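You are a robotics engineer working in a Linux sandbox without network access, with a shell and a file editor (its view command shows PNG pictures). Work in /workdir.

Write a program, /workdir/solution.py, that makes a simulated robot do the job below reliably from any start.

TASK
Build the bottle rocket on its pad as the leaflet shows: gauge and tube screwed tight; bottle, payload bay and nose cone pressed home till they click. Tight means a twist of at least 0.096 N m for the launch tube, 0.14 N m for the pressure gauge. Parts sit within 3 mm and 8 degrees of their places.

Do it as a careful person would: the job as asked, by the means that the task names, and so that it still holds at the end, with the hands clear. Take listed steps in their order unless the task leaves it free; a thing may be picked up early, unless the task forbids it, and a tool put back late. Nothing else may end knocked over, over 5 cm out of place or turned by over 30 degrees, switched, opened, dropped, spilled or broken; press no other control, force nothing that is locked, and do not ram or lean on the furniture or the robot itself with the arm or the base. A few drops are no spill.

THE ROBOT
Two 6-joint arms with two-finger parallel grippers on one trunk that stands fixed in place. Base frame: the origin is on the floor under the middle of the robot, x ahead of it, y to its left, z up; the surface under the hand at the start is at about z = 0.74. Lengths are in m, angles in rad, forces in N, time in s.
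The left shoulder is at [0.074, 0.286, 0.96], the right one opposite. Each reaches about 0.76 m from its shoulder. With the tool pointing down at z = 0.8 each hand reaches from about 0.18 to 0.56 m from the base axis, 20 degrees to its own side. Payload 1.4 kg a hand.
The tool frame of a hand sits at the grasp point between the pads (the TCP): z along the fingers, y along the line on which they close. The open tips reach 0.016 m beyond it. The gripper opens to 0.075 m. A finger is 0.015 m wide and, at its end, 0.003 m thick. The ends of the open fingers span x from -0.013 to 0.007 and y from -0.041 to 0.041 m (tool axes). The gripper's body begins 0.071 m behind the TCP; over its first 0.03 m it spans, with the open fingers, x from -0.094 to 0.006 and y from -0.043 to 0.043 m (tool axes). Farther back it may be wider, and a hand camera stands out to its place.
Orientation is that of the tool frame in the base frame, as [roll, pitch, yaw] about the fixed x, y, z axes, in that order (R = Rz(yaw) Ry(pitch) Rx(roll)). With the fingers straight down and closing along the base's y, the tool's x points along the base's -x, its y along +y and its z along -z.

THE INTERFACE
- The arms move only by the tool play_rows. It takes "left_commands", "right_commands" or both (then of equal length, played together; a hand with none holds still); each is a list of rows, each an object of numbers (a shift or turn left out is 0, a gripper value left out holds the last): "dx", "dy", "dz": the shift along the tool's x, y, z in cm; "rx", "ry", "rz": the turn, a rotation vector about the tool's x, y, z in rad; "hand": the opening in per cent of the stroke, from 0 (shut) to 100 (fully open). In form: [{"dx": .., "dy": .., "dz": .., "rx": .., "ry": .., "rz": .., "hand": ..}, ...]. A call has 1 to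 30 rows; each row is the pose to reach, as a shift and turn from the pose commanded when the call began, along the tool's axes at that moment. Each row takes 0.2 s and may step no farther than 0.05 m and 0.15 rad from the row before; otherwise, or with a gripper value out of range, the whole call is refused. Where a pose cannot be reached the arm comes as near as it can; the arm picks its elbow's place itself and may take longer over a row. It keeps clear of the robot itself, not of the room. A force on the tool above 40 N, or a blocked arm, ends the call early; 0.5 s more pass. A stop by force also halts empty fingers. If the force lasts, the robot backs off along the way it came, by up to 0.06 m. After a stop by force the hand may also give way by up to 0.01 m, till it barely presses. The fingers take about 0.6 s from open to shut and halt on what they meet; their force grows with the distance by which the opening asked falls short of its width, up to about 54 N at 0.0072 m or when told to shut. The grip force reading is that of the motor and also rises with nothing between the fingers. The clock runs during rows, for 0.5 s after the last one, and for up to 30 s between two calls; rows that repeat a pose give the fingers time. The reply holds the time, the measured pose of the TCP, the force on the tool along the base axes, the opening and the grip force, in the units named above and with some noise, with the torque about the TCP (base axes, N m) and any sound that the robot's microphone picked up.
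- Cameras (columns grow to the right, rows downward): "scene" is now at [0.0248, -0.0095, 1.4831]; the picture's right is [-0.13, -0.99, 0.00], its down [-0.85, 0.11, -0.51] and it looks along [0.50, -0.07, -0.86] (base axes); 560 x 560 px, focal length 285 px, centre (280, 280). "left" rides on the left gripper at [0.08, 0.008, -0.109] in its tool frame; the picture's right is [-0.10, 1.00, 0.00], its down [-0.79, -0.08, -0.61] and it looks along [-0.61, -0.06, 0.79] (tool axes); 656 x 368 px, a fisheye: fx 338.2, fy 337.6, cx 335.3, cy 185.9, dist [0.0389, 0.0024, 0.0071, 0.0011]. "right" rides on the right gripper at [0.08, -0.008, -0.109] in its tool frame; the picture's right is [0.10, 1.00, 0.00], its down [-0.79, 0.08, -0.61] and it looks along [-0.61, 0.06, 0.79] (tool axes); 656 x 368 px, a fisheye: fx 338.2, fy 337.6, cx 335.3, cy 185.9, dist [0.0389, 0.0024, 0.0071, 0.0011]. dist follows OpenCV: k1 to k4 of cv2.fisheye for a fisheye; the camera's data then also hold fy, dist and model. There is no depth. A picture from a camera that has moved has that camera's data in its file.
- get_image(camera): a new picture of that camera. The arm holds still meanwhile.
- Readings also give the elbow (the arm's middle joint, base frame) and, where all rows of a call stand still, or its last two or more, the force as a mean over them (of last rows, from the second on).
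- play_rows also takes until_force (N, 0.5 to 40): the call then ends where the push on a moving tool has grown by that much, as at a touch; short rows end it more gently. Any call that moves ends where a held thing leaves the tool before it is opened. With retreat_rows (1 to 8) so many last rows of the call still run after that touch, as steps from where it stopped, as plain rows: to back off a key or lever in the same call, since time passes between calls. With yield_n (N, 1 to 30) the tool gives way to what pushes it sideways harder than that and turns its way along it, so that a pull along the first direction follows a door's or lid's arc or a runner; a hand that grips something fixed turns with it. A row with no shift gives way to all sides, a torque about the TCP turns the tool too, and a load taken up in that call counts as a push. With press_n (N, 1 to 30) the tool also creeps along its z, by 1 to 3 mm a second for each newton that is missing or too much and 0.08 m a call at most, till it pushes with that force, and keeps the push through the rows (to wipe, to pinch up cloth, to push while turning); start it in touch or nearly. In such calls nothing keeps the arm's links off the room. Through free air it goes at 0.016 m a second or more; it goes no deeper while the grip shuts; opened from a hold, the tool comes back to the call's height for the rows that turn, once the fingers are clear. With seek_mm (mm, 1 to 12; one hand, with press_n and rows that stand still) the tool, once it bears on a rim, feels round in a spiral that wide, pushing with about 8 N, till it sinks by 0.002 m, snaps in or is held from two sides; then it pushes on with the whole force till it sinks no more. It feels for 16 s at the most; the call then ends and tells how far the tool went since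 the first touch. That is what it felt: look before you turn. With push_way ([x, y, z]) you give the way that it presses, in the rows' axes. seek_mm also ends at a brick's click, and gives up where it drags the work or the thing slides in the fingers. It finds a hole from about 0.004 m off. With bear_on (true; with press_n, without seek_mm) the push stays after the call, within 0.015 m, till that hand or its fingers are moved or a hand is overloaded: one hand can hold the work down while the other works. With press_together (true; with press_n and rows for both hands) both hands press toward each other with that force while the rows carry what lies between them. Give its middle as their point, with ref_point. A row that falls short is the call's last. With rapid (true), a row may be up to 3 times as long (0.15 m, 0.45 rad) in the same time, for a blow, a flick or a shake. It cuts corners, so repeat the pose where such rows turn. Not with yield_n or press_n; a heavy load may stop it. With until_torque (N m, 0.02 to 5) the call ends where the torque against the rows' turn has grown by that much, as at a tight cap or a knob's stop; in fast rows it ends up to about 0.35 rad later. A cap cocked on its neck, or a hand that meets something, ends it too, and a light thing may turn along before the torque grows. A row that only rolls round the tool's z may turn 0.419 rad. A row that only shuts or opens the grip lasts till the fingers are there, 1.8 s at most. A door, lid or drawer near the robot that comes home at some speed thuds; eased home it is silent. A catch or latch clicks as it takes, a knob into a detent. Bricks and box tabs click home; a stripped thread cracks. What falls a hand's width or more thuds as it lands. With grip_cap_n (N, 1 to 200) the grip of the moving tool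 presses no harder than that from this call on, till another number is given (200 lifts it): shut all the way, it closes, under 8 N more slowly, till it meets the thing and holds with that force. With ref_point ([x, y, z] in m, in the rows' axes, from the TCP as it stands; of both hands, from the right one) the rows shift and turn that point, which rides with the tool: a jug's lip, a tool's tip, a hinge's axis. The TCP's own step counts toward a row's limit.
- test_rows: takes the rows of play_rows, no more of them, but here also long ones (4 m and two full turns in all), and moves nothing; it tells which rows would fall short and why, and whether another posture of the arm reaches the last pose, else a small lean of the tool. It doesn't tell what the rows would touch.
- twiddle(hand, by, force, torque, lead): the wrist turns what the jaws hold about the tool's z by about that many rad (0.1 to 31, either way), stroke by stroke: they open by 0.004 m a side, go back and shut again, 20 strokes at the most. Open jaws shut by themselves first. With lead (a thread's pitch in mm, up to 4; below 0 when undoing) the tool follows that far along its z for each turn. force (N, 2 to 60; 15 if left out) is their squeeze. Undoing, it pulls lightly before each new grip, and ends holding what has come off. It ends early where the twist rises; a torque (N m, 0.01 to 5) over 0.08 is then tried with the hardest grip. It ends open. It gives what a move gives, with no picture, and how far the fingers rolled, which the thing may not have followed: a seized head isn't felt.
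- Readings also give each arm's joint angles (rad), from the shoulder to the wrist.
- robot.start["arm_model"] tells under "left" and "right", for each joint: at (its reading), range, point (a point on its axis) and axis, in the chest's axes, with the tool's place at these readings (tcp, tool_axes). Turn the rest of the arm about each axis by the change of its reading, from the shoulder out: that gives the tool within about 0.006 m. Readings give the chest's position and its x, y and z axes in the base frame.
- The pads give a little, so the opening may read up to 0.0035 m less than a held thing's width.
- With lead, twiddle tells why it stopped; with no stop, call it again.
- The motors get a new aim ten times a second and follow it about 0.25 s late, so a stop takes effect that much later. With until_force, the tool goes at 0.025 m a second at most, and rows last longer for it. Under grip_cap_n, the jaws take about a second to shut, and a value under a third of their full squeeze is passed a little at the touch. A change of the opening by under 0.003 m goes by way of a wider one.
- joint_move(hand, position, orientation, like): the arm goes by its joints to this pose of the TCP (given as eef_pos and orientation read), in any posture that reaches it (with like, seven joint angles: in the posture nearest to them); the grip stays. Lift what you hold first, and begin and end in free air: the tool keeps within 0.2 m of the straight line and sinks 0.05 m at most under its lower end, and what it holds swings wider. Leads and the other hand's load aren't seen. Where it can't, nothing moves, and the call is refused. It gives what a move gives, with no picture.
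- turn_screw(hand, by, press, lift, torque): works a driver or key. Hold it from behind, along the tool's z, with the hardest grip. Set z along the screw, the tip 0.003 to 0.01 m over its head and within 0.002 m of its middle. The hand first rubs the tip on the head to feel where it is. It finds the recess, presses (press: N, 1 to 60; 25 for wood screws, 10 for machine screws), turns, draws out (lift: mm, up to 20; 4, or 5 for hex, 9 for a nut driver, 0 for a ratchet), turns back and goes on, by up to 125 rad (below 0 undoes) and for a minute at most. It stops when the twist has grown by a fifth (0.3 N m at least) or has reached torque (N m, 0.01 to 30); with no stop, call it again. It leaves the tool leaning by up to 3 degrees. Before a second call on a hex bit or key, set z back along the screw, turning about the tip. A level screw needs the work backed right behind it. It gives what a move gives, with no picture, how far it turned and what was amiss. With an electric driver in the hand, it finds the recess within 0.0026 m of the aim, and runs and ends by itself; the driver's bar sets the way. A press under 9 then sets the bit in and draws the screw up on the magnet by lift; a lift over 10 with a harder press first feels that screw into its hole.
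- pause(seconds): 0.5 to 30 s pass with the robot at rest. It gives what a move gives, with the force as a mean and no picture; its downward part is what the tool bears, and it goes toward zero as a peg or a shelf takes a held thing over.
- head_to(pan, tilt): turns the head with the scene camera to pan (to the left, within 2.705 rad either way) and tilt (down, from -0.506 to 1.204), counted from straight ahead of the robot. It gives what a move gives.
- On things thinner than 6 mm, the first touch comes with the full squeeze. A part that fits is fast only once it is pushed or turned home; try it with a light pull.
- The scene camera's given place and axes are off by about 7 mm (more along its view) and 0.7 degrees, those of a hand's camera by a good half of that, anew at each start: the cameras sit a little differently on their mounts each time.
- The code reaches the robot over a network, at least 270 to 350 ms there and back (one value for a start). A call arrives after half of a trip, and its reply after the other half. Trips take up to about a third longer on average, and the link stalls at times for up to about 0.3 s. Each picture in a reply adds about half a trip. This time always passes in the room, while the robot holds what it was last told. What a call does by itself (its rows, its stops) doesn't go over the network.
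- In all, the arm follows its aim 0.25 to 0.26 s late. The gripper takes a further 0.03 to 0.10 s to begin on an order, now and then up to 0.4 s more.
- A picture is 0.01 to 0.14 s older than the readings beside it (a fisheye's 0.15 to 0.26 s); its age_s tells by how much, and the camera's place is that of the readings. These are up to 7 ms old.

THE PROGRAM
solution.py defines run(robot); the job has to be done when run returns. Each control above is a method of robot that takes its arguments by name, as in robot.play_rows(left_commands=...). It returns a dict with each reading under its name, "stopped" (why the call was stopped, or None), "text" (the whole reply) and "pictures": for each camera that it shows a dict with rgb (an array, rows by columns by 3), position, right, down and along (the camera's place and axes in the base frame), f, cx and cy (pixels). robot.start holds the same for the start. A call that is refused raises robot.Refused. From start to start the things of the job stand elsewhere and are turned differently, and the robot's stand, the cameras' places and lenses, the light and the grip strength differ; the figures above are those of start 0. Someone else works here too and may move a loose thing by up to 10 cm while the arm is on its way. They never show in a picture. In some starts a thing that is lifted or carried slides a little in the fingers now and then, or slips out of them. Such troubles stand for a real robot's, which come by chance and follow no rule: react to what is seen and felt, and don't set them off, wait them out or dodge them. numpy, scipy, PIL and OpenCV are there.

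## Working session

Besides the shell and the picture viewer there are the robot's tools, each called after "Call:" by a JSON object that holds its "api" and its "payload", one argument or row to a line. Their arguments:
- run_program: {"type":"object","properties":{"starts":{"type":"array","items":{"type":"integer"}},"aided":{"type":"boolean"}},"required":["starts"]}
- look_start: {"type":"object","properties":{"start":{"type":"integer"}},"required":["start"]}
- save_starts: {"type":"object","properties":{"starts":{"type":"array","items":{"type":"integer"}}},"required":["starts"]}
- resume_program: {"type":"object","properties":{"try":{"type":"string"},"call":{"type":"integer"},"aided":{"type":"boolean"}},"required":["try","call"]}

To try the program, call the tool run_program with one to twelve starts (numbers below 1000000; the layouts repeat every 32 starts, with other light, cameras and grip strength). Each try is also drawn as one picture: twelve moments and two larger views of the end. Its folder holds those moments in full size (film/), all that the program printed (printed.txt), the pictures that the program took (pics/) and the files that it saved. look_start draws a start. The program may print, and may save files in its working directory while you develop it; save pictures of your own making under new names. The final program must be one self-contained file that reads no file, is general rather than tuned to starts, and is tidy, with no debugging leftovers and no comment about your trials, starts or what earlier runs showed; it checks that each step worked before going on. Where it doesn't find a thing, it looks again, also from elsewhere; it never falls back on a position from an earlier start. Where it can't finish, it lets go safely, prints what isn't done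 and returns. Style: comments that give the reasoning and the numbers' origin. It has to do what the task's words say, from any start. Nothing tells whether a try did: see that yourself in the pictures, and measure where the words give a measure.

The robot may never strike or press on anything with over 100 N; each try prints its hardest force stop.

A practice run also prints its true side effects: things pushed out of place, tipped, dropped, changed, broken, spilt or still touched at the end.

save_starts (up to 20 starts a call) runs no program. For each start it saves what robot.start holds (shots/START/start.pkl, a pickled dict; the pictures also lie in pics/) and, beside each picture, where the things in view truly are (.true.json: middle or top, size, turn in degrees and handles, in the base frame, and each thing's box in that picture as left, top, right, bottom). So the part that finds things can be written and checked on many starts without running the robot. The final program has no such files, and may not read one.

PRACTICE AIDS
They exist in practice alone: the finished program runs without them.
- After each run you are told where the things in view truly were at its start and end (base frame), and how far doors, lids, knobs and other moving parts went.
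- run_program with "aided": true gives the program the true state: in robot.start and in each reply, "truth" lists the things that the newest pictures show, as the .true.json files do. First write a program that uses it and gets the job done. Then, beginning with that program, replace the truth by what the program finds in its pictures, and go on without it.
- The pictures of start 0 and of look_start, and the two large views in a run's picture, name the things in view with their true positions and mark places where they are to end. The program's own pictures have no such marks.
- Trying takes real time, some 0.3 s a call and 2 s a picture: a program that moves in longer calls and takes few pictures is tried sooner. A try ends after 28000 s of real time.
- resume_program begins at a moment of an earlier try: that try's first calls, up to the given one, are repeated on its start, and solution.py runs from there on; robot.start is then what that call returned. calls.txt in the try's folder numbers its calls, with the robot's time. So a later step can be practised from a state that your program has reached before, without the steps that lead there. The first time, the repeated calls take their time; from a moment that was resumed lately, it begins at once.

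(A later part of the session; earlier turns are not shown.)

```bash
cd /workdir && cat src/l_hands.py
```

```text
# ---------------------------------------------------------------------------
# Taking, lowering, turning and letting go
# ---------------------------------------------------------------------------

@dataclass
class Seat:
    """The place that a thing is to take: at local on a base, or in the room if there is none."""
    thing: Thing
    base: Thing
    local: np.ndarray
    fit: Fit
    aside: np.ndarray = 0       # where it is being tried, counted from where it seems to be

    def pose(self):
        return self.base.pose() @ self.local if self.base else self.local

    def there(self):
        """The thing's pose, counted from the seat."""
        return inv(self.pose()) @ self.thing.pose()

    def height(self):
        return self.there()[2, 3]

    def tool(self, height):
        """Where the tool is when the thing that it holds is so high over the seat."""
        return shifted(self.pose() @ frame(height * UP), self.aside) @ inv(self.thing.local)

    def haunts(self):
        """Poses on the base in which a thing that is missed may turn up: home, or caught on the mouth."""
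        return [shifted(self.local, height * UP) for height in (0, self.fit.mouth) if self.base]

    def guesses(self):
        """Offsets at which to try the thing: a sunflower spiral, whose points lie evenly a play apart."""
        return [0.75 * self.fit.play * math.sqrt(k) * level(2.4 * k) for k in range(12)]


class Hands(Scout):
    def __init__(self, robot):
        super().__init__(robot)
        self.grip = None    # the grip that was taken last
        for thing in self.parts['tube'], *self.world.fins:
            thing.seat = Seat(thing, thing.parent, thing.local, INTO_RACK)

    def held(self):
        return next((thing for thing in self.world.things if thing.parent in self.arms), None)

    @staticmethod
    def holds(arm, grip):
        """Whether the fingers have stopped where the thing's width should stop them."""
        return abs(arm.gap - grip.width) < min(0.003, 0.6 * grip.width)

    def take(self, thing, arm, grip, spin):
        """Close the hand on a thing. It is looked at on the way, as it may have been moved."""
        planned = thing.pose()

        def aim(back, up=0):
            return shifted(spun(thing.pose(), spin) @ grip.pose @ frame([0, 0, -back]), up * UP)

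        # Fingers that stand on the table can't be steered, so the hand is brought in line above it.
        balls = placed(aim(0), hand_balls(grip.opening))
        over = max(self.world.ground(thing.place()) + 0.0045 - (balls[:, 2] - balls[:, 3]).min(), 0)
        arm.opening = grip.opening
        self.travel(arm, aim(grip.back))
        for back in (grip.back, 0):
            self.look(arm, thing)
            if thing.parent not in self.arms and self.world.scores.get(thing, 1) < (0.1 if thing.parent else 0.2):
                self.doubt(thing)
                raise Trouble(f'the {thing.kind} is not where it was')
            if norm(offset(planned, thing.pose()) / six(15, 15, 15, 20, 20, 20)) > 1:
                raise Trouble(f'the {thing.kind} has moved')
            if back:
                arm.settle(aim(back), 0.002, 0.004, 2)
                arm.line(aim(0.012, over))
                arm.trim(aim(0.012, over))
            arm.settle(aim(0, over), pace=0.004)
        if over > 0.001:
            arm.line(aim(0, -over / 2), 0.004)
        self.shut(thing, arm, grip, spin)

    def doubt(self, thing):
        """Have a thing sought anew, unless it is in a hand or part of the rocket."""
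        if thing.known() and thing.parent not in self.arms and not thing.built:
            self.world.lose(thing)

    def shut(self, thing, arm, grip, spin):
        # The rubber seal has to stay round, so the fingers stop as soon as they hold it.
        arm.grip(grip.width if thing.kind == 'seal' else 0, SQUEEZE[thing.kind])
        note(f'gap {arm.gap * 1e3:.1f}') #DEV
        thing.touched = True
        if not self.holds(arm, grip):
            self.release(arm, grip)
            self.doubt(thing)
            raise Trouble(f'the {thing.kind} is not well between the fingers')
        # The pads centre the thing between them and square it to their faces.
        seen, meant = inv(arm.tool) @ spun(thing.pose(), spin), inv(grip.pose)
        point = carry(meant, grip.point)
        local = shifted(swung(meant, point, rot_y(offset(meant, seen)[4])),
                        (carry(seen, grip.point) - point) * [1, 0, 1])
        for rider in self.world.things:
            if rider.parent is thing:
                rider.local = frame(R=rot_z(-spin)) @ rider.local
        thing.put(arm, local, six(1, 0.4, 1, 0.7, 2, 0.7), point)
        self.grip = grip

    @staticmethod
    def release(arm, grip):
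        arm.grip(grip.opening)
        arm.line(arm.tool @ frame([0, 0, -grip.back]), 0.012)

    def rake(self, thing):
        """Draw a part nearer with the fingertips, which reach farther out than they can grip."""
        upright = thing.parent is None and lean(thing.pose()) < COCKED
        hook = upright and thing.kind in HOLLOWS and Router(self.world, thing).hook()
        if not hook:
            raise Trouble(f'no way to bring the {thing.kind} to its place')
        arm, tool, pull = hook
        note(f'=== rake {thing.kind}') #DEV
        arm.opening = 0
        self.travel(arm, shifted(thing.pose() @ tool, 0.02 * UP))
        for height in (0.02, 0.01):
            self.look(arm, thing)
            arm.settle(shifted(thing.pose() @ tool, height * UP))
        # Sent 5 mm too low, the tips bear on the part with some 2 N.
        start = shifted(thing.pose() @ tool, -0.005 * UP)
        arm.line(start, 0.004)
        arm.follow(arm.reach([shifted(start, k * pull) for k in np.linspace(0, 1, 8)]), 0.006)
        arm.line(shifted(arm.tool, 0.04 * UP))
        self.world.lose(thing)

    def hand_over(self, thing, tool, grip, spin):
        """Hold a thing out at a pose of the tool, and take it from there with the other hand."""
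        giver, held_by = thing.parent, self.grip
        self.travel(giver, tool)
        self.watch(thing)
        self.take(thing, self.other(giver), grip, spin)
        self.release(giver, held_by)
        self.park(giver)
        self.watch(thing)

    def watch(self, thing, base=None):
        """Look at a held thing, and at its base. It may have slid up or down the pads, or tipped."""
        arm, grip, before = thing.parent, self.grip, thing.local
        gone = not self.holds(arm, grip)
        if not gone:
            up = arm.tool[2, :3]
            thing.blur(six(0.2, 0.1, 0.6, 0.1, 0.7, 0.1), carry(thing.local, grip.point),
                       rot_y(math.atan2(up[0], up[2])))
            self.look_closely(thing, *[base] * bool(base))
            # The fingers don't close on the seal's going, so only the pictures tell of that.
            slid = norm(carry(grip.pose @ thing.local, grip.point) - grip.point)
            gone = thing.kind == 'seal' and (self.world.scores.get(thing, 1) < 0.13 or slid > 0.01)
        if gone:
            self.world.lose(thing)
            self.release(arm, grip)
            raise Trouble(f'the {thing.kind} is no longer between the fingers')
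        if base and self.world.scores.get(base, 1) < UNSEEN:
            if self.world.scores.get(self.parts['pad'], 1) < SEEN:
                self.doubt(self.parts['pad'])
            raise Trouble(f'the {base.kind} is not where it was')
        if base and base.built and lean(base.local) > COCKED:
            raise Trouble(f'the {base.kind} has been cocked')
        if base and (self.world.scores.get(thing, 1) < 0.1 or norm(offset(before, thing.local)[3:]) > 10 * DEG):
            raise Trouble(f'the {thing.kind} does not sit in the hand as it did')

    def lift(self, thing, height=LIFT):
        """Lift a held thing; if it is still on its seat, then until it is clear of that."""
        arm, seat = thing.parent, thing.seat
        if seat and norm(seat.there()[:2, 3]) < 0.025:
            height = max(height, seat.fit.clear + HOVER - seat.height())
        arm.line(shifted(arm.tool, (height + 2 * SAG) * UP), 0.01)
        self.watch(thing)

    def lower(self, seat):
        """Bring a held thing over its seat and down into it. Where it meets a rim, it is lifted
        off and tried a little to one side: the joints stick too much for it to be rubbed in."""
        thing, fit, arm = seat.thing, seat.fit, seat.thing.parent
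        arm.heard = ''
        self.travel(arm, seat.tool(fit.clear + HOVER))
        self.watch(thing, seat.base)
        thing.seat = seat
        start = fit.gate() + 0.0115
        for height in np.linspace(fit.clear + 0.014, start, 2 + int((fit.clear - fit.gate()) / 0.02)):
            arm.line(seat.tool(height))
            arm.trim(seat.tool(height), 0.7)
        if seat.base:
            down = (fit.rests - seat.height()) * UP
            self.lend_an_eye(arm, thing, [down, down - self.grip.back * arm.tool[:3, 2], 0.02 * UP])
        for seat.aside in seat.guesses():
            sunk = self.sink(seat, start) and self.press_down(seat)
            if seat.base and seat.base.built:
                seat.base.blur(six(0.7, 0.7, 0.2, 0.3, 0.3, 4))     # rubbing may have dragged it round
            if sunk or not seat.base:
                return
            # On turning back, the joints' friction swallows 8 to 14 mm of the command.
            arm.line(seat.tool(start + 0.015), 0.01)
            arm.line(seat.tool(start))
            # Meeting the rim may have pushed it askew.
            thing.blur(six(1, 0.1, 1.5, 0.3, 4, 0.3), carry(thing.local, self.grip.point))
        raise Trouble(f'the {thing.kind} does not go in')

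    def sink(self, seat, asked):
        """Lower a thing from the height to which it has been sent, for as long as it follows, and steer
        its foot to the seat's axis on the way. Returns whether it has got past the mouth.

        The steps are even, since each change of pace shifts the sticking joints by up to 2 mm."""
        thing, fit, arm = seat.thing, seat.fit, seat.thing.parent
        usual_lag = 0.002
        note(f'aligned {thing.kind} aside', seat.aside * 1e3) #DEV
        for i in itertools.count():
            if i in (0, 2) and seat.base:
                self.watch(thing, seat.base)
            before = seat.height()
            if before < fit.rests + 0.001:
                break
            step = 0.008 if before < fit.mouth - 0.004 else np.clip(2 * fit.play, 0.0018, 0.004)
            step = min(step, before - fit.rests + 0.001)
            asked -= step
            arm.line(seat.tool(asked), 0.006)
            height = seat.height()
            aim = seat.tool(height)
            note(f'  to {asked * 1e3:.1f} h {height * 1e3:.1f} off', (thing.place() - (aim @ thing.local)[:3, 3])[:2] * 1e3, offset(aim, arm.tool)[3:] / DEG, 'F', arm.force, arm.heard) #DEV
            if seat.base and height < fit.gate() + 0.002 and norm(carry(aim, thing.local[:3, 3]) - thing.place()) > 0.0045:
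                return False        # it is sliding down the outside
            # In free air, too, the hand stops up to 3 mm short of a step or beyond it.
            usual_lag = max(min(usual_lag, height - asked), -0.002)
            behind = height - asked - usual_lag
            if behind > 0.0055 and before - height < 0.4 * step:
                break
            if behind < 0.003 and before > fit.mouth - 0.001:
                # Each step lands some 0.5 mm astray, so ever less is made of a single miss.
                arm.trim(aim, max(0.8 - 0.15 * i, 0.35) * np.array([1, 1, 0, 0.5, 0.5, 0.5]), thing.place())
        return seat.height() < max(fit.mouth - 0.003, fit.rests + 0.003)

    def press_down(self, seat):
        """Press a thing on for as long as it gives. Returns whether it has gone all the way."""
        thing, fit, arm = seat.thing, seat.fit, seat.thing.parent
        for _ in range(10):
            before = seat.height()
            force = fit.push if before < fit.rests + 0.002 else fit.shove
            if force:
                arm.press(seat.tool(before), thing.place(), force)
                note(f'  press h {seat.height() * 1e3:.1f} off', offset(seat.tool(seat.height()), arm.tool) / six(*[1] * 6), 'F', arm.force, arm.heard) #DEV
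            if seat.height() > before - 0.0015:
                break
        return self.click_home(seat) if fit.snaps else not fit.shove or seat.height() < fit.rests + 0.004

    def click_home(self, seat):
        """Press a part ever harder until it has clicked and is down. Returns whether it is.

        A pull would tell nothing: the rocket stands loose on its tube and would come along."""
        thing, arm = seat.thing, seat.thing.parent
        for force in (11, 16, 22):
            if seat.height() > 0.012 or 'snap' in arm.heard and seat.height() < 0.0015:
                break
            arm.press(seat.tool(seat.height()), thing.place(), force)
            note(f'  click {force} h {seat.height() * 1e3:.1f} F', arm.force, arm.heard) #DEV
        return seat.height() < (0.006 if 'snap' in arm.heard else 0.002)

    def let_go(self, seat):
        """Open the hand, draw it back, and see where the thing has come to rest."""
        arm = seat.thing.parent
        arm.ease()
        self.leave(seat)
        self.draw_back(arm, seat.thing)

    def draw_back(self, arm, thing):
        arm.line(arm.tool @ frame([0, 0, -self.grip.back]), 0.012)
        self.look_closely(thing)

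    def leave(self, seat):
        """Open the hand. The thing is taken to stay upright over its seat, turned as it was held."""
        there = seat.there()
        seat.thing.parent.grip(self.grip.opening)
        if seat.base:
            shift, sigma = np.clip(there[2, 3], 0, 0.006) / 2 * UP, six(0.8, 0.8, 4, 1.5, 1.5, 1.5)
        else:
            shift, sigma = seat.local[:3, :3] @ there[:3, 3] * [1, 1, 0], six(2, 2, 0.1, 0, 0, 2)
        seat.thing.put(seat.base, spun(shifted(seat.local, shift), heading(there[:3, 0])), sigma)

    @staticmethod
    def arc(arm, start, axis, angle, sink=0.0):
        """The joint readings that swing the tool from start about the z of axis, sinking on the way."""
        shares = np.linspace(0, 1, int(abs(angle) / 0.05) + 2)[1:]
        return arm.reach([shifted(swung(start, axis[:3, 3], rot(axis[:3, 2] * angle * k)), -sink * k * UP)
                          for k in shares])

    @staticmethod
    def turned(start, end, about):
        """The turn about the upright from one pose to another; it is taken to be near about."""
        return wrap(heading((end @ inv(start))[:3, 0]) - about) + about
```

```bash
cd /workdir && sed -n '/=== tube/,$p' runs/034_start49/log.txt | head -90 | cut -c1-220
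```

```text
[160] === tube
[160] leg 3.6 left tilt 40 goal
[162] look l | tube 1.24 e[4.8 6.8 1. ] t0/0
[167] look l | tube 0.89 e[4.8 6.7 1. ] t0/0
[173] gap 18.2
[175] look l | tube 1.25 e[4.7 6.2 1. ] t2/1
[175] leg 3.3 left tilt 40 goal
[177] look l | socket nan | tube 1.05 e[5.1 4.7 1.6] t1/0
[179] helper worth 2.1 far 0.25
[180] aligned tube aside [0. 0. 0.]
[181] look l | socket nan | tube 1.10 e[4.7 4.2 0.9] t0/0
[182] look r | socket 0.20 | tube 0.35 e[4.5 4.2 0.9] t0/0
[183]   to 24.5 h 28.5 off [-0.4 -0.3] [-0.1  0.2  0.1] F [ 2.4 -2.6  0.8] 
[184]   to 21.5 h 26.3 off [ 2.2 -0.9] [-0.2 -0.4  0.1] F [ 0.8 -1.6  0.9] 
[185] look l | socket nan | tube 1.08 e[4.8 4.7 1.2] t1/1
[186] look r | socket 0.24 | tube 0.27 e[4.8 4.7 1.2] t1/1
[187]   to 18.5 h 22.0 off [1.  0.1] [-0.2 -0.3  0.2] F [-1.6  1.9 -0.9] 
[188]   to 15.5 h 21.9 off [ 1.9 -0. ] [-0.3 -0.4  0.3] F [ 1.1 -2.2  1.5] 
[189]   to 12.5 h 20.2 off [ 1.1 -1. ] [-0.4 -0.5  0.1] F [ 0.6 -0.8 -0.2] 
[190]   to 9.5 h 16.8 off [ 1.7 -1. ] [-0.3 -0.4  0.2] F [-0.5  0.9  0.3] 
[191]   to 6.5 h 15.7 off [ 1.6 -0.9] [-0.3 -0.4  0.2] F [ 0.9 -1.2  1.8] 
[193] aligned tube aside [-0.8  0.8  0. ]
[194] look l | socket nan | tube 1.14 e[5.3 5.1 1. ] t1/1
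[195] look r | socket 0.25 | tube 0.27 e[5.2 5.  1.8] t1/1
[196]   to 24.5 h 31.0 off [ 0.8 -0.5] [-0.2 -0.5  0.1] F [ 0.  -0.4  1.1] 
[197]   to 21.5 h 29.1 off [ 1.7 -0.6] [-0.3 -0.5  0.3] F [-0.8 -0.5  0.7] 
[198] look l | socket nan | tube 1.08 e[5.1 4.6 1.3] t1/1
[199] look r | socket 0.24 | tube 0.47 e[5.1 4.6 1.3] t1/1
[200]   to 18.5 h 27.1 off [ 2.7 -1.3] [-0.4 -0.7  0.2] F [ 0.3 -1.4  1.2] 
[201]   to 15.5 h 23.6 off [ 1.7 -1.9] [-0.4 -0.7  0.1] F [ 3.1 -2.3  0.6] 
[202]   to 12.5 h 20.6 off [ 1.8 -1.5] [-0.3 -0.5  0.2] F [ 0.2 -0.4  0.4] 
[203]   to 9.5 h 17.5 off [ 1.5 -1.7] [-0.3 -0.5  0.2] F [ 0.4 -0.1  0.3] 
[204]   to 6.5 h 14.3 off [2.  0.2] [-0.2 -0.4  0.4] F [-5.6  4.8 -0.2] 
[205]   to 3.5 h 14.5 off [ 1.7 -1. ] [-0.3 -0.5  0.2] F [-0.3 -1.2  2.6] 
[207] aligned tube aside [ 0.1 -1.6  0. ]
[208] look l | socket nan | tube 1.07 e[5.4 5.1 1.1] t1/1
[209] look r | socket 0.25 | tube 0.41 e[5.2 5.1 1.1] t0/1
[210]   to 24.5 h 30.3 off [0.5 0.1] [-0.2 -0.2  0.2] F [-0.2  0.7  0.6] 
[211]   to 21.5 h 28.4 off [ 1.1 -1.2] [-0.3 -0.3  0.2] F [-2.4  1.3 -0.2] 
[212] look l | socket nan | tube 1.05 e[5.  4.5 1.1] t1/1
[213] look r | socket 0.26 | tube 0.36 e[5.  4.5 1.1] t0/1
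[214]   to 18.5 h 26.6 off [ 2.  -0.6] [-0.4 -0.4  0.1] F [ 0.9 -1.1  1.3] 
[215]   to 15.5 h 22.3 off [ 1.2 -0.5] [-0.2 -0.3  0.1] F [0.4 0.3 0.3] 
[216]   to 12.5 h 18.9 off [ 1.1 -0.3] [-0.2 -0.3  0.1] F [ 0.3 -0.1  0.3] 
[217]   to 9.5 h 16.2 off [ 0.5 -0.2] [-0.2 -0.2  0.1] F [ 0.5 -1.4  0.7] 
[218]   to 6.5 h 15.7 off [0.7 0.1] [-0.2 -0.2  0.1] F [ 0.5 -0.9  0.7] 
[220] aligned tube aside [1.2 1.5 0. ]
[221] look l | socket nan | tube 1.06 e[5.2 4.7 1.7] t0/1
[222] look r | socket 0.25 | tube 0.43 e[5.2 4.7 1.7] t0/1
[223]   to 24.5 h 26.0 off [-1.1 -0.1] [0.2 0.  0.1] F [ 0.4 -1.7 -0.9] 
[224]   to 21.5 h 25.1 off [ 1.3 -0.4] [ 0.1 -0.3  0.2] F [-1.9  1.8  0.3] 
[225] look l | socket nan | tube 1.09 e[5.3 3.8 0.9] t0/1
[226] look r | socket 0.25 | tube 0.17 e[5.3 3.8 0.9] t0/1
[227]   to 18.5 h 22.4 off [ 0.5 -0.5] [ 0.1 -0.2  0.1] F [ 0.8 -1.4  0.7] 
[228]   to 15.5 h 19.4 off [0.2 0.3] [ 0.1 -0.2  0.1] F [-0.2 -0.7 -0.7] 
[229]   to 12.5 h 17.4 off [ 0.6 -0.3] [-0.1 -0.4  0.1] F [ 1.6 -0.1  0. ] 
[230]   to 9.5 h 16.6 off [ 0.7 -0.9] [-0.2 -0.4  0.1] F [ 0.1 -0.8  0.5] 
[232] aligned tube aside [-2.2 -0.4  0. ]
[233] look l | socket nan | tube 1.10 e[5.1 4.5 1.7] t1/1
[234] look r | socket 0.20 | tube 0.34 e[5.2 4.5 1.7] t0/1
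[235]   to 24.5 h 25.7 off [0.8 1.7] [ 0.1 -0.   0. ] F [ 4.5 -4.7  0.3] 
[236]   to 21.5 h 24.9 off [1.  0.7] [-0.1 -0.2 -0. ] F [ 3.1 -3.9  0.3] 
[237] look l | socket nan | tube 1.10 e[4.8 4.3 1.2] t0/1
[238] look r | socket 0.25 | tube 0.38 e[4.8 4.3 1.2] t0/1
[239]   to 18.5 h 23.5 off [ 0.  -0.4] [-0.2  0.  -0. ] F [-0.2 -0.1  0.5] 
[240]   to 15.5 h 21.4 off [ 0.4 -0.2] [-0.2 -0.1 -0. ] F [-3.4  5.3 -2. ] 
[241]   to 12.5 h 20.5 off [ 0.9 -1.5] [-0.5 -0.3 -0.1] F [-0.7 -0.8 -0.4] 
[243] aligned tube aside [ 2.1 -1.3  0. ]
[244] look l | socket nan | tube 1.11 e[5.1 4.6 0.9] t0/1
[245] look r | socket 0.21 | tube 0.30 e[5.1 4.6 0.9] t0/1
[246]   to 24.5 h 29.5 off [-1.9 -0.3] [-0.2  0.2  0.1] F [-2.9  3.   0.4] 
[247]   to 21.5 h 30.1 off [-0.  -1.7] [-0.5 -0.2  0.1] F [-0.6  1.1  0.7] 
[249] aligned tube aside [-0.7  2.7  0. ]
[250] look l | socket nan | tube 1.04 e[5.2 5.2 1.8] t1/1
[251] look r | socket 0.21 | tube 0.41 e[5.1 5.1 1.8] t1/1
[252]   to 24.5 h 21.2 off [-3.1 -0.4] [0.4 0.7 0.2] F [ 1.8 -1.6  0.2] 
[253]   to 21.5 h 22.0 off [ 0.4 -1.7] [-0.1  0.  -0.1] F [ 4.8 -6.4 -0.2] 
[254] look l | socket nan | tube 1.02 e[4.9 5.1 1.1] t0/1
[255] look r | socket 0.24 | tube 0.35 e[4.9 5.1 1.1] t0/1
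[256]   to 18.5 h 17.4 off [-1.6  0.2] [ 0.1  0.2 -0.1] F [ 2.  -2.7 -0.5] 
[257]   to 15.5 h 17.3 off [-0.1 -0.7] [-0.1 -0.  -0.1] F [ 1.3 -1.8  0.7] 
[258]   to 12.5 h 16.1 off [ 0.2 -2.1] [-0.2 -0.2 -0.3] F [-2.2  2.6 -0.6] 
[260] aligned tube aside [-1.4 -2.6  0. ]
[261] look l | socket nan | tube 1.08 e[5.5 4.4 1.1] t1/1
[262] look r | socket 0.21 | tube 0.38 e[5.4 4.4 1.1] t1/1
[263]   to 24.5 h 28.3 off [1.3 2. ] [-0.  -0.2 -0.3] F [-3.   2.7  0.4] 
[264]   to 21.5 h 26.4 off [ 0.8 -0.9] [-0.3 -0.1  0. ] F [-5.2  7.7 -0.6] 
[265] look l | socket nan | tube 1.08 e[4.3 4.7 0.7] t0/1
[266]   reconsider tube 90 3 [17. 19. 16. -2. -5. -4. -5.  0. -4.]
[266] look r | socket 0.23 | tube 0.45 e[ 5.4  4.8 -3.5] t0/1
```

```bash
cd /workdir && cat src/i_arm.py && sed -n '/def lower/,/def click_home/p' old/src_032/l_hands.py && grep -n "Fit(" src/c_parts.py && sed -n '/^class Fit/,/^FITS/p' src/c_parts.py
```

```text
# ---------------------------------------------------------------------------
# Moving an arm
# ---------------------------------------------------------------------------

class Arm(ArmModel):
    """The poses given to these methods are where the tool is to be in truth."""

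    def __init__(self, robot, state, name, start):
        super().__init__(state, name, start)
        self.robot = robot
        self.command = self.reading
        self.lead = np.zeros(6)     # what is added to a command, against sag and friction
        self.opening = STROKE
        self.parked = False
        self.stopped, self.heard = None, ''

    def play(self, commands, **options):
        """Play poses as the motors count them. Returns False if that was stopped on the way."""
        self.parked = False
        for first in range(0, len(commands), 30):
            batch = commands[first:first + 30]
            steps = inv(self.command) @ np.array(batch)
            rows = [dict(zip(('dx', 'dy', 'dz', 'rx', 'ry', 'rz', 'hand'),
                             map(float, (*100 * D[:3, 3], *rotvec(D), 100 * self.opening / STROKE))))
                    for D in steps]
            try:
                reply = self.robot.play_rows(**{f'{self.name}_commands': rows}, **options)
            except self.robot.Refused as refusal:
                raise Trouble(f'a move of the {self.name} arm was refused: {refusal}') from None
            self.read(reply)
            self.command = batch[-1]
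            self.heard += str(reply.get('heard') or '')
            self.stopped = reply['stopped'] or ('out of reach' in reply['text'] and 'out of reach')
            if self.stopped:
                self.command = self.reading
                return False
        return True

    def follow(self, q, pace=0.045, hold=0, **options):
        """Go along joint readings, at most pace (one figure, or one for each) in a row's time."""
        poses = np.concatenate([[self.command], nudged(forward(self.side, q)[2], self.lead)])
        steps = inv(poses[:-1]) @ poses[1:]
        pace = np.broadcast_to(pace, len(q))
        # A row may step 0.05 m and 0.15 rad; slow rows turn more slowly too.
        time = np.r_[0, np.cumsum(np.maximum(
            norm(steps[:, :3, 3]) / pace, norm(rotvec(steps)) / np.minimum(0.13, 8 * pace)) + 1e-9)]
        commands = []
        for t in np.linspace(0, time[-1], math.ceil(time[-1]) + 1)[1:]:
            i = min(np.searchsorted(time, t), len(q)) - 1
            share = (t - time[i]) / (time[i + 1] - time[i])
            commands.append(nudged(poses[i], share * offset(poses[i], poses[i + 1])))
        return self.play(commands + commands[-1:] * hold, **options)

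    def reach(self, poses):
        q = self.solve(np.array(poses))
        if slack(q).min() < 0:
            raise Trouble(f'out of the {self.name} arm\'s reach')
        return q

    def line(self, T, pace=0.015):
        """Go straight to T."""
        if not self.follow(self.reach([T]), pace):
            raise Trouble(f'the {self.name} arm was stopped: {self.stopped}')

    def settle(self, T, across=0.001, along=0.002, tries=4, pace=0.015):
        """Go straight to T, and correct until the readings agree: across and along the upright.
        The height is corrected only once, as the fingers may be standing on something."""
        self.line(T, pace)
        for again in range(tries):
            miss = offset(self.tool, T)
            if norm(miss[:2]) < across and (abs(miss[2]) < along or again) and norm(miss[3:]) < 0.012:
                return
            self.trim(T, [0.7, 0.7, 0, 0.7, 0.7, 0.7] if again else [0.9, 0.9, 0.9, 0.7, 0.7, 0.7])
            self.line(T, pace)

    def trim(self, T, share=0.9, point=None):
        """From now on, make up for a share of the tool's miss of T, as it shows at some point."""
        miss = offset(self.tool, T)
        lever = np.zeros(3) if point is None else point - self.tool[:3, 3]
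        miss[:3] += np.cross(miss[3:], lever)
        miss *= share
        miss[:3] -= np.cross(miss[3:], lever)
        self.lead = np.clip(self.lead + miss, -LEAD_LIMIT, LEAD_LIMIT)

    def press(self, T, point, force):
        """With the tool at T, bear down on a point with so many N.

        Each joint is sent as far beyond as its share of the load calls for. A command that merely
        lay lower would also push outward, and cock the part."""
        torques = np.cross(self.axes, point - self.points) @ (-force * UP)
        if not self.follow(self.reach([T]) + torques / STIFFNESS, 0.008, hold=1):
            raise Trouble(f'the {self.name} arm was stopped: {self.stopped}')

    def grip(self, opening, squeeze=None):
        """Bring the fingers to an opening, pressing with no more than a squeeze in N on the way."""
        self.opening = min(opening, STROKE)
        self.play([self.command] * (6 if squeeze else 2), **({'grip_cap_n': squeeze} if squeeze else {}))

    def roll_lag(self):
        """By how much the last joint trails its command, clockwise."""
        return (inverse(self.side, self.command) - self.q)[5]

    def ease(self):
        """Stop pushing against whatever the hand has met."""
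        self.follow(self.q[None], 0.015)


LEAD_LIMIT = six(10, 10, 14, 2, 2, 2)       # more than sag and friction call for
STIFFNESS = np.array([120, 120, 120, 45, 11, 11])   # of the joints, in N m for each rad of lag
    def lower(self, seat):
        """Bring a held thing over its seat and down into it. Where it meets a rim, it is lifted
        off and tried a little to one side: the joints stick too much for it to be rubbed in."""
        thing, fit, arm = seat.thing, seat.fit, seat.thing.parent
        arm.heard = ''
        self.travel(arm, seat.tool(fit.clear + HOVER))
        self.watch(thing, seat.base)
        thing.seat = seat
        for seat.asked in np.linspace(fit.clear + 0.012, min(fit.mouth, fit.clear) + 0.008,
                                      2 + int(abs(fit.clear - fit.mouth) / 0.02)):
            arm.line(seat.tool(seat.asked))
            arm.trim(seat.tool(seat.asked), 0.7)
        if seat.base:
            down = (fit.rests - seat.height()) * UP
            self.lend_an_eye(arm, thing, [down, down - self.grip.back * arm.tool[:3, 2], 0.02 * UP])
        for seat.aside in seat.guesses():
            if seat.base:
                self.align(seat)
            sunk = self.sink(seat)
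            if seat.base and seat.base.built:
                seat.base.blur(six(0.7, 0.7, 0.2, 0.3, 0.3, 4))     # rubbing may have dragged it round
            if sunk or not seat.base:
                return
            # On turning back, the joints' friction swallows some 8 mm of the command.
            arm.line(seat.tool(fit.mouth + 0.02), 0.01)
            seat.asked = fit.mouth + 0.009
            arm.line(seat.tool(seat.asked))
            # Meeting the rim may have pushed it askew.
            thing.blur(six(1, 0.1, 1.5, 0.3, 4, 0.3), carry(thing.local, self.grip.point))
        raise Trouble(f'the {thing.kind} does not go in')

    @staticmethod
    def creep(seat, step, share):
        """Send the hand a step lower than before, so that no joint turns back. Returns by how much the
        thing's foot misses the seat's axis; a share of that is made up for from then on."""
        thing, arm = seat.thing, seat.thing.parent
        seat.asked -= step
        arm.line(seat.tool(seat.asked), 0.006)
        aim = seat.tool(seat.height())
        arm.trim(aim, share * np.array([1, 1, 0, 0.5, 0.5, 0.5]), thing.place())
        note(f'  to {seat.asked * 1e3:.1f} h {seat.height() * 1e3:.1f} off', (thing.place() - (aim @ thing.local)[:3, 3])[:2] * 1e3, offset(aim, arm.tool)[3:] / DEG, 'F', arm.force, arm.heard) #DEV
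        return norm((aim @ thing.local)[:2, 3] - thing.place()[:2])

    def align(self, seat):
        """Steer the thing's foot to about 3 mm over the mouth."""
        fit = seat.fit
        for i in range(8):
            if i in (0, 2):
                self.watch(seat.thing, seat.base)
            miss = self.creep(seat, np.clip(0.5 * (seat.height() - fit.mouth - 0.004), 0.0003, 0.004), 0.7)
            over = seat.height() - fit.mouth
            if i > 1 and (over < 0.0005 or over < 0.007 and miss < max(0.5 * fit.play, 0.0008)):
                break
        note(f'aligned {seat.thing.kind} in {i} aside', seat.aside * 1e3, 'miss %.1f' % (miss * 1e3), 'h %.1f' % (seat.height() * 1e3)) #DEV

    def sink(self, seat):
        """Lower the thing while it follows, then press it. Returns whether it has gone all the way."""
        thing, fit, arm = seat.thing, seat.fit, seat.thing.parent
        behind, stuck = 0, False
        while seat.height() > fit.rests + 0.001 and not stuck:
            # Each step lands some 0.5 mm to one side, so short ones give a close fit several chances.
            before = seat.height()
            step = min(2.5 * fit.play, 0.004) if abs(before - fit.mouth) < 0.004 else 0.008 if before < fit.mouth else 0.004
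            step = min(step, before - fit.rests + 0.001)
            if self.creep(seat, step, 0.5 * (before > fit.mouth - 0.001)) > 0.0045 and seat.base:
                return False        # it is sliding down the outside
            # In free air, too, the hand stops up to 3 mm short of a step or beyond it.
            went = before - seat.height()
            behind = max(behind + step - went, 0)
            stuck = behind > 0.0055 and went < 0.4 * step
        if seat.height() > max(fit.mouth - 0.003, fit.rests + 0.003):
            return False
        for _ in range(10):
            before = seat.height()
            force = fit.push if before < fit.rests + 0.002 else fit.shove
            if force:
                arm.press(seat.tool(before), thing.place(), force)
                note(f'  press h {seat.height() * 1e3:.1f} off', offset(seat.tool(seat.height()), arm.tool) / six(*[1] * 6), 'F', arm.force, arm.heard) #DEV
            if seat.height() > before - 0.0015:
                break
        return self.click_home(seat) if fit.snaps else not fit.shove or seat.height() < fit.rests + 0.004

    def click_home(self, seat):
```

```bash
cd /workdir && for r in runs/032_* runs/031_* runs/030_*; do echo -n "$r: "; grep -a "^\[[0-9]*\] \(aligned\|===\)" $r/log.txt | awk '{ if ($2=="===") printf " %s", $3; else printf "+"}'; echo; done; sed -n '/=== fin/,$p' runs/034_start43/log.txt | grep -v "look" | head -70 | cut -c1-200
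```

```text
runs/032_start32:  gauge+ screw tube+ screw seal+ collar+ can can+ fin+ fin+ fin++ fin++ bottle+ bay+ ballast+ chute+ nose+
runs/032_start33:  aside gauge+ screw tube+ screw seal+ collar+ can+ fin+ fin+ fin+ fin+ bottle+++++++ bay+ ballast ballast aside ballast+ chute+ nose+
runs/032_start34:  gauge+ screw tube+ screw seal+ collar++ can+ fin+ fin+ fin+ fin+ bottle+ bay bay seek bay bay bay seek bay bay bay bay bay
runs/032_start37:  gauge+ screw tube+ screw seal+ seal comb seek collar+++ can+ fin++ fin+ fin+ fin+++ bottle++ bay+ ballast+ chute+ nose+
runs/032_start38:  gauge+++ screw tube+ screw seal+ collar+++ can+ fin+ fin+ fin+ fin+ bottle+ bay+ ballast+ chute+ nose+
runs/032_start39:  gauge+ screw tube+ screw seal+ collar++++++++++ can+ fin++++++++++++ fin++++++++++++ aside fin++++++++++++ fin+++++++++++
runs/032_start42:  gauge+ screw gauge screw aside gauge gauge seek+ gauge+ screw tube+ screw seal seal seal++ collar+++ can can can+ fin+ fin+ fin+++++++ fin+ fin+ bottle+ bay+ ballast+ chute chute chute chute chute chute chute chute chute chute
runs/032_start44:  gauge gauge+ screw gauge seek gauge seek gauge seek gauge seek gauge seek gauge seek gauge seek gauge seek
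runs/031_start3:  drop seek drop seek got drop seek got drop seek got drop seek drop seek drop seek drop seek drop seek drop seek
runs/031_start4:  drop seek got drop seek got drop seek got drop seek got drop seek drop seek got drop seek got drop seek got drop seek got
runs/031_start6:  drop seek got drop seek got drop seek got drop seek got drop seek got drop seek got drop seek got drop seek got drop seek got drop seek got
runs/031_start8:  drop seek got drop seek got drop seek got drop seek got drop seek drop seek got drop seek got drop seek got drop seek got drop seek got
runs/030_start12:  gauge+ screw tube+ screw seal+ collar+ can+ fin+++ fin+ fin++++++++++++ fin++++++++ fin seek aside fin fin++ fin fin fin fin++ bottle+ bay bay seek+++ bay seek bay seek+
runs/030_start2:  gauge++ screw tube+ screw seal seal seek+ seal seek seal seek seal seek seal seek seal seek seal seek
runs/030_start3:  gauge+ screw tube++ screw tube seek screw tube seek screw seal+ seal+ collar+ can+ fin+ fin++ fin+++++ fin fin seek fin seek++ bottle+ bay+ ballast+ chute+ nose+
runs/030_start4:  gauge++ screw tube+ screw seal+ collar+ can+ fin+ fin+++ fin+ fin++ bottle++ bay bay seek bay seek bay seek+ ballast+ chute+ nose+
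runs/030_start8:  gauge+ screw tube+ screw seal seal seek+ collar+ can+ fin++++ fin+++ fin+ fin++++ bottle+ bay+ ballast+ chute+ nose+
[512] === fin
[512] leg 2.7 right tilt 30 goal
[526] gap 3.5
[528] leg 2.6 right tilt 29 goal
[532] helper worth 2.7 far 0.25
[533] aligned fin aside [0. 0. 0.]
[536]   to 61.7 h 62.3 off [ 0.7 -0.7] [-0.   0.2 -0.1] F [0.1 1.4 0.5] 
[537]   to 59.9 h 62.4 off [ 0.4 -0.2] [ 0.1  0.2 -0. ] F [2.8 3.1 0.7] 
[540]   to 58.1 h 60.8 off [ 1.  -0.9] [-0.  -0.  -0.3] F [-0.8  0.7 -0.6] 
[541]   to 56.3 h 60.5 off [ 1.  -0.4] [-0.  -0.  -0.4] F [-0.8  0.1  0.1] 
[542]   to 54.5 h 57.3 off [-0.1 -1.1] [-0.1  0.1 -0.3] F [0.4 0.  1.1] 
[543]   to 52.7 h 56.0 off [-0.1 -0.7] [-0.  -0.  -0.2] F [ 1.3 -0.7  0.3] 
[544]   to 50.9 h 54.2 off [ 0.7 -0.2] [-0.  -0.  -0.2] F [-0.6 -1.   0.5] 
[545]   to 49.1 h 51.9 off [0.6 1.2] [-0.  -0.  -0.1] F [ 0.8 -0.6  0.3] 
[546]   to 47.3 h 47.8 off [0.6 0.2] [ 0. -0.  0.] F [1.  2.3 0.7] 
[547]   to 45.5 h 46.9 off [0.8 0.3] [ 0.1 -0.2  0. ] F [0.4 0.5 2.3] 
[548]   to 43.7 h 45.0 off [0.2 0.3] [ 0.1 -0.   0.1] F [0.3 0.2 0.7] 
[549]   to 41.9 h 44.8 off [0.1 0.9] [ 0.  -0.2  0.1] F [-3.4 -4.7 -2.1] 
[550]   to 40.1 h 44.8 off [0.6 0.4] [ 0.1 -0.3  0. ] F [-0.8  0.3  0.8] 
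[551]   to 38.3 h 44.5 off [0.4 0.8] [ 0.1 -0.3  0. ] F [0.7 1.6 2.4] 
[553] aligned fin aside [-0.3  0.3  0. ]
[555]   reconsider fin 143 42 [59. 58. 58.]
[556]   to 61.7 h 62.3 off [ 0.1 -0.6] [-0.3  0.1 -0.4] F [-0.1 -0.2 -0.6] 
[557]   to 59.9 h 59.1 off [-0.9 -0.8] [-0.4  0.2 -0.1] F [0.5 0.5 1.4] 
[560]   to 58.1 h 58.4 off [ 0.2 -0.5] [-0.2 -0.4 -0.2] F [0.3 1.1 0.5] 
[561]   to 56.3 h 57.2 off [-0.5  0.6] [0.2 0.  0. ] F [-2.  -1.6 -0.6] 
[562]   to 54.5 h 55.9 off [-0.3  0.8] [ 0.3 -0.   0.1] F [-0.1  1.1  0.2] 
[563]   to 52.7 h 54.0 off [-0.8  1.7] [ 0.2 -0.1  0.3] F [-3.4 -3.7 -1.4] 
[564]   to 50.9 h 53.9 off [0. 1.] [ 0.2 -0.2  0.2] F [ 1.1 -0.4  0.8] 
[565]   to 49.1 h 52.9 off [-0.   0.8] [ 0.2 -0.1  0.2] F [ 1.1 -0.2  0.7] 
[566]   to 47.3 h 51.6 off [-0.4  0.3] [ 0.2 -0.1  0.2] F [-0.3  0.9  0.8] 
[567]   to 45.5 h 49.6 off [-0.8 -0.1] [ 0.2 -0.1  0.2] F [0.  0.8 0.9] 
[568]   to 43.7 h 46.0 off [-0.8 -0.5] [ 0.  -0.   0.1] F [-3.2 -3.9  0. ] 
[569]   to 41.9 h 45.5 off [-0.4  0.5] [ 0.2 -0.1  0.1] F [-1.1 -1.1  0.4] 
[570]   to 40.1 h 45.3 off [0.9 1.7] [ 0.4 -0.4  0.1] F [-3.1 -3.3  1.4] 
[572] aligned fin aside [ 0.1 -0.6  0. ]
[575]   to 61.7 h 61.7 off [-0.5 -0.8] [0.1 0.  0.6] F [0.2 0.1 0.8] 
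[576]   to 59.9 h 60.7 off [-0.5 -0.2] [-0.   0.1  0.6] F [-3.6 -5.1 -1.8] 
[579]   to 58.1 h 59.8 off [-0.8  0.7] [ 0.2  0.1 -0.1] F [1.7 1.8 1.1] 
[580]   to 56.3 h 58.0 off [0.4 0.9] [ 0.1  0.  -0. ] F [3.7 3.9 1.6] 
[581]   to 54.5 h 55.9 off [0.7 0.7] [ 0.2  0.  -0.1] F [0.5 0.3 0.3] 
[582]   to 52.7 h 54.9 off [0.9 0.3] [ 0.2  0.  -0.1] F [0.3 1.5 0.7] 
[583]   to 50.9 h 53.3 off [0.3 0.6] [ 0.2  0.  -0. ] F [-0.3 -1.2  0.1] 
[584]   to 49.1 h 51.6 off [0.2 1. ] [ 0.2 -0.1  0. ] F [0.9 0.3 0. ] 
[585]   to 47.3 h 50.1 off [-0.1  1. ] [ 0.1 -0.  -0. ] F [-0.4 -0.3 -0.1] 
[586]   to 45.5 h 48.5 off [0.  0.5] [ 0.1 -0.  -0. ] F [ 0.9  1.1 -0.5] 
[587]   to 43.7 h 46.0 off [-0.2  0.4] [ 0.1  0.1 -0. ] F [-1.6 -1.  -0.4] 
[588]   to 41.9 h 45.2 off [0.4 0.6] [ 0.2 -0.1 -0.1] F [0.5 0.9 1.8] 
[589]   to 40.1 h 44.7 off [0.7 1. ] [ 0.2 -0.1 -0. ] F [-0.7 -0.2  2.8] 
[590]   to 38.3 h 45.0 off [0.9 0.5] [ 0.3 -0.2 -0.1] F [0.3 0.9 3.6] 
[592] aligned fin aside [0.5 0.6 0. ]
[594]   reconsider fin 156 42 [74. 72. 73.]
[595]   to 61.7 h 64.1 off [ 0.3 -1.6] [-0.1  0.2  0.2] F [-1.  -0.6  1.2] 
[596]   to 59.9 h 63.7 off [ 1.5 -0.2] [ 0.3 -0.3 -0.1] F [ 0.9 -0.3 -0.7] 
[598]   reconsider fin 187 63 [80. 77. 81.]
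[599]   to 58.1 h 61.0 off [-0.1 -0.2] [ 0.  -0.1 -0.2] F [0.4 0.8 0.1] 
[600]   to 56.3 h 60.1 off [ 1.  -0.3] [ 0.  -0.1 -0.3] F [-1.4 -1.5  0.7] 
[601]   to 54.5 h 58.5 off [-0.9  1.3] [ 0.  -0.2  0. ] F [-0.2 -1.2 -0.1] 
[602]   to 52.7 h 55.3 off [-0.9 -0.8] [-0.1 -0.2 -0.1] F [-1.5 -0.7  1.3] 
[603]   to 50.9 h 53.7 off [-0.9  0.6] [-0.1 -0.  -0. ] F [0.4 0.3 0. ] 
[604]   to 49.1 h 52.3 off [-0.5  0.8] [ 0.  -0.1 -0.1] F [ 0.3 -0.2  0.5] 
[605]   to 47.3 h 50.4 off [-0.8  1.3] [ 0.  -0.2  0. ] F [-3.2 -3.1 -0.1] 
[606]   to 45.5 h 48.1 off [-0.5 -0.8] [-0.1 -0.1 -0.2] F [-1.6 -2.  -0.4] 
[607]   to 43.7 h 47.1 off [0.5 0.1] [ 0.  -0.2 -0.2] F [-0.2  0.3  0.8] 
[608]   to 41.9 h 45.7 off [-0.   0.1] [ 0.  -0.2 -0.1] F [-0.2 -0.4  1.1] 
[609]   to 40.1 h 45.5 off [1.2 0.6] [ 0.1 -0.2 -0.2] F [-2.2 -1.9 -0.1] 
[610]   to 38.3 h 45.4 off [1.7 1.4] [ 0.3 -0.4 -0.1] F [-0.8  1.2  3.6] 
[611]   to 36.5 h 45.3 off [1.9 1.3] [ 0.3 -0.4 -0.1] F [-0.6  0.7  4.1] 
[613] aligned fin aside [-0.9 -0.2  0. ]
[616]   to 61.7 h 63.4 off [1.  0.8] [-0.3 -0.1  0.2] F [1.1 1.2 0.9] 
```

```bash
cd /workdir && cat src/c_parts.py
```

```text
# ---------------------------------------------------------------------------
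# The things on the table and the robot's own body, as measured from pictures
# ---------------------------------------------------------------------------

# Each part's frame has its origin in the middle of its foot (a fin's: under the back of its
# T-shaped root, x toward the tip). The colour 'any' stands for what is clear or has no one colour.
# 'lit' is white that faces the sky, and so is brighter than the table.
COLOURS = ['table', 'green', 'red', 'yellow', 'blue', 'orange', 'wood', 'white', 'lit', 'grey', 'lead',
           'black', 'brass', 'paper', 'hand', 'any']
WHITE, LIT, ANY = map(COLOURS.index, ('white', 'lit', 'any'))
PAD_TOP = 22 * MM
SOCKET_PLACE, STUD_PLACE = (-0.028, -0.001, PAD_TOP), (0.0835, -0.0365, PAD_TOP)
RACK_SLOTS = [frame([-0.0255, y, 0.006]) for y in (-0.063, -0.021, 0.021, 0.063)]
STAND_HOLE = frame([-0.05, 0, 0.006])
CAN_PIVOT = 0.024 * UP      # over the collar's foot; the can rocks about it as on a ball
RAILS = [frame(0.03075 * level(k * TURN / 4) + 0.0115 * UP, rot_z(k * TURN / 4)) for k in range(4)]


def ring(colour, inner, outer, height):
    profile = [(inner, 0), (outer, 0), (outer, height), (inner, height), (inner, 0)]
    return Shape().turned(colour, profile, soft=[4]).post(outer, 0, height)


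def can_shape():
    can = Shape().turned('blue', [(19.4, 0), (29.7, 0), (29.7, 63), (27.8, 63), (27.8, 12),
                                  (19.4, 2), (19.4, 0)], soft=[4, 5])
    for k, s in itertools.product(range(4), (-1, 1)):
        place = frame(R=rot_z(k * TURN / 4))
        can.box('blue', (28.5, 38), (s * 5.6, s * 8), (8, 55.8), place=place)
        can.box('blue', (35.1, 37.99), (s * 2.65, s * 6), (8.01, 55.79), place=place)
    return can.post(30, 0, 63).solid((-38, 38), (-8, 8), (8, 56)).solid((-8, 8), (-38, 38), (8, 56))


def fin_shape():
    blade = [(3, 0), (55.1, 0), (55.1, 21.2), (11.9, 64), (3, 64)]
    # The root counts as 7 mm longer than it is, so that fingers on the blade keep well off it.
    fin = Shape().box('red', (0, 4.1), (-5, 5), (0, 64)).solid((0, 11.5), (-5, 5), (0, 64))
    for x, z in (55, 26), (45, 37), (34, 48), (23, 58), (13, 64):
        fin.solid((0, x), (-2, 2), (0, z))
    return fin.block('red', [(x, y, z) for x, z in blade for y in (-2, 2)])


def rack_shape():
    rack = Shape().box('wood', (-42, 42), (-80.5, 80.5), (0, 5.5))
    for slot, s in itertools.product(RACK_SLOTS, (-1, 1)):
        rack.box('wood', (9, 51), (s * 2.5, s * 7), (-1, 9), place=slot, edges=False)
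    return rack.solid((-42, 42), (-81, 81), (0, 6)).solid((-17, 26), (-70, 70), (0, 15))


def leaflet_shape():
    """A card that leans back on a folded foot; x runs along it, y away from its reader."""
    slope = frame(R=rot_x(-0.5))
    # Only its lowest part is told by its colour: the rest is full of print, and has the wall behind it.
    sheet = (Shape().box('paper', (-210, 210), (0, 2), (0, 90), place=slope)
             .box('any', (-210, 210), (0, 2), (90, 302), place=slope)
             .box('green', (94, 191), (-0.2, 1), (18, 75), place=slope))
    for z in range(0, 260, 20):
        sheet.solid((-215, 215), (0.54 * z - 3, 190), (z, z + 20))
    return sheet


SHAPES = {name: shape.done() for name, shape in dict(
    pad=Shape().box('green', (-113, 113), (-70, 70), (0, 20.5))
    .solid((-113, 113), (-70, 70), (0, 22)).solid((113, 133), (-30, 30), (0, 16)),
    socket=Shape().turned('grey', [(16.1, -1), (16.1, 20), (11.7, 20), (10.2, 18), (10.2, 2),
                                   (0, 2)], soft=[4]).post(16, 0, 20),
    stud=Shape().turned('brass', [(5, -1), (5, 9), (4, 10), (0, 10)], soft=[1]).post(6, 0, 12),
    rack=rack_shape(),
    stand=Shape().box('wood', (-85.5, 85.5), (-32, 32), (0, 22))
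    .solid((-86, 86), (-32, 32), (0, 22)),
    leaflet=leaflet_shape(),
    rocket=Shape().turned('any', [(0, 0), (30, 0), (30, 180), (0, 180)]).post(30, 0, 180).post(80, 50, 100),
    gauge=Shape().turned('brass', [(0, 0), (11.5, 0), (11.5, 13.2, 'black'), (19.7, 13.2),
                                   (19.7, 28), (18, 28, 'lit'), (0, 28)])
    .post(12, 0, 13).post(20, 13, 28),
    tube=ring('white', 6.5, 10, 95),
    seal=ring('black', 10.5, 16.5, 7.4),
    collar=Shape().turned('yellow', [(17.3, 0), (29.1, 0), (29.1, 4.4), (23.9, 4.4), (23.9, 46),
                                     (17.3, 46), (17.3, 0)], soft=[6]).post(29, 0, 5).post(24, 0, 46),
    can=can_shape(),
    fin=fin_shape(),
    bottle=Shape().turned('any', [(13, 0), (13, 9.6, 'red'), (13, 15.3, 'any'), (15, 18), (13, 22),
                                  (25, 60), (26, 78.3, 'red'), (26, 87.3, 'any'), (26, 94.8, 'red'),
                                  (26, 103.8, 'any'), (25.5, 132), (18, 139), (0, 139)])
    .post(16, 0, 40).post(26, 40, 139),
    bay=Shape().turned('white', [(0, 22), (26.9, 22), (26.9, 0), (30.2, 0), (30.2, 24), (26.2, 24),
                                 (26.2, 32.6), (23.3, 32.6), (23.3, 24, 'lit'), (0, 24)], soft=[1])
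    .post(30, 0, 24).post(26, 0, 33),
    ballast=Shape().turned('lead', [(0, 0), (21.25, 0), (21.25, 18), (14.5, 18, 'black'),
                                    (14.5, 12.9, 'lead'), (0, 12.9)]).post(21.3, 0, 18),
    chute=Shape().turned('orange', [(0, 0), (10.7, 0), (13.6, 2.9), (13.6, 14.9, 'white'),
                                    (13.6, 19.5, 'orange'), (13.6, 31.1), (10.7, 34), (0, 34)])
    .post(14, 0, 34),
    nose=Shape().turned('red', [(0, 50), (26.7, 30), (26.7, 0), (29.1, 0), (29.2, 20), (29.6, 35),
                                (28.3, 50), (24.5, 62), (17.7, 75), (11, 84), (5.7, 90.5), (0, 93)],
                        soft=[1])
    .post(29.6, 0, 56).post(24, 0, 72).post(15, 0, 87).post(6, 0, 93),
).items()}

# A finger's cross-sections from the tip back: z, x of its front and back, y of its inner and
# outer face at the front, y of its outer face at the back; y counts from where the pads meet.
FINGER = np.array([(15.0, 6.6, -5.7, 0.0, 2.65, 2.65),
                   (-12.1, 6.5, -28.4, 0.65, 7.6, 5.0),
                   (-50.5, 6.7, -64.7, 3.7, 23.3, 9.0),
                   (-60.0, 4.5, -80.0, 4.5, 25.2, 12.0)])


def finger_shape(side):
    finger = Shape()
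    rings = [[(front, side * inner, z), (front, side * outer, z), (back, side * inner, z),
              (back, side * thin, z)] for z, front, back, inner, outer, thin in FINGER]
    for a, b in zip(rings, rings[1:]):
        finger.block('hand', a + b)
    return finger.done()


FINGERS = {side: finger_shape(side) for side in (-1, 1)}
# The gripper's body with its slides, its motor, and the camera on its stalk, in the tool's frame.
PALM = (Shape().box('any', (-94, 8), (-58, 58), (-101, -61))
        .box('any', (-80, -8), (-36, 36), (-200, -101))
        .box('any', (-10, 66), (-12, 12), (-135, -112)).done())
CAMERA_CASE = Shape().box('any', (62, 100), (-24, 24), (-132, -92)).done()
TRUNK = (Shape().box('any', (-80, 160), (-435, 435), (795, 857))
         .solid((-80, 165), (-440, 440), (790, 862)).post(60, 857, 1500).done())
LINK = Shape().turned('any', [(0, -50), (56, -50), (56, 310), (0, 310)]).done()
```

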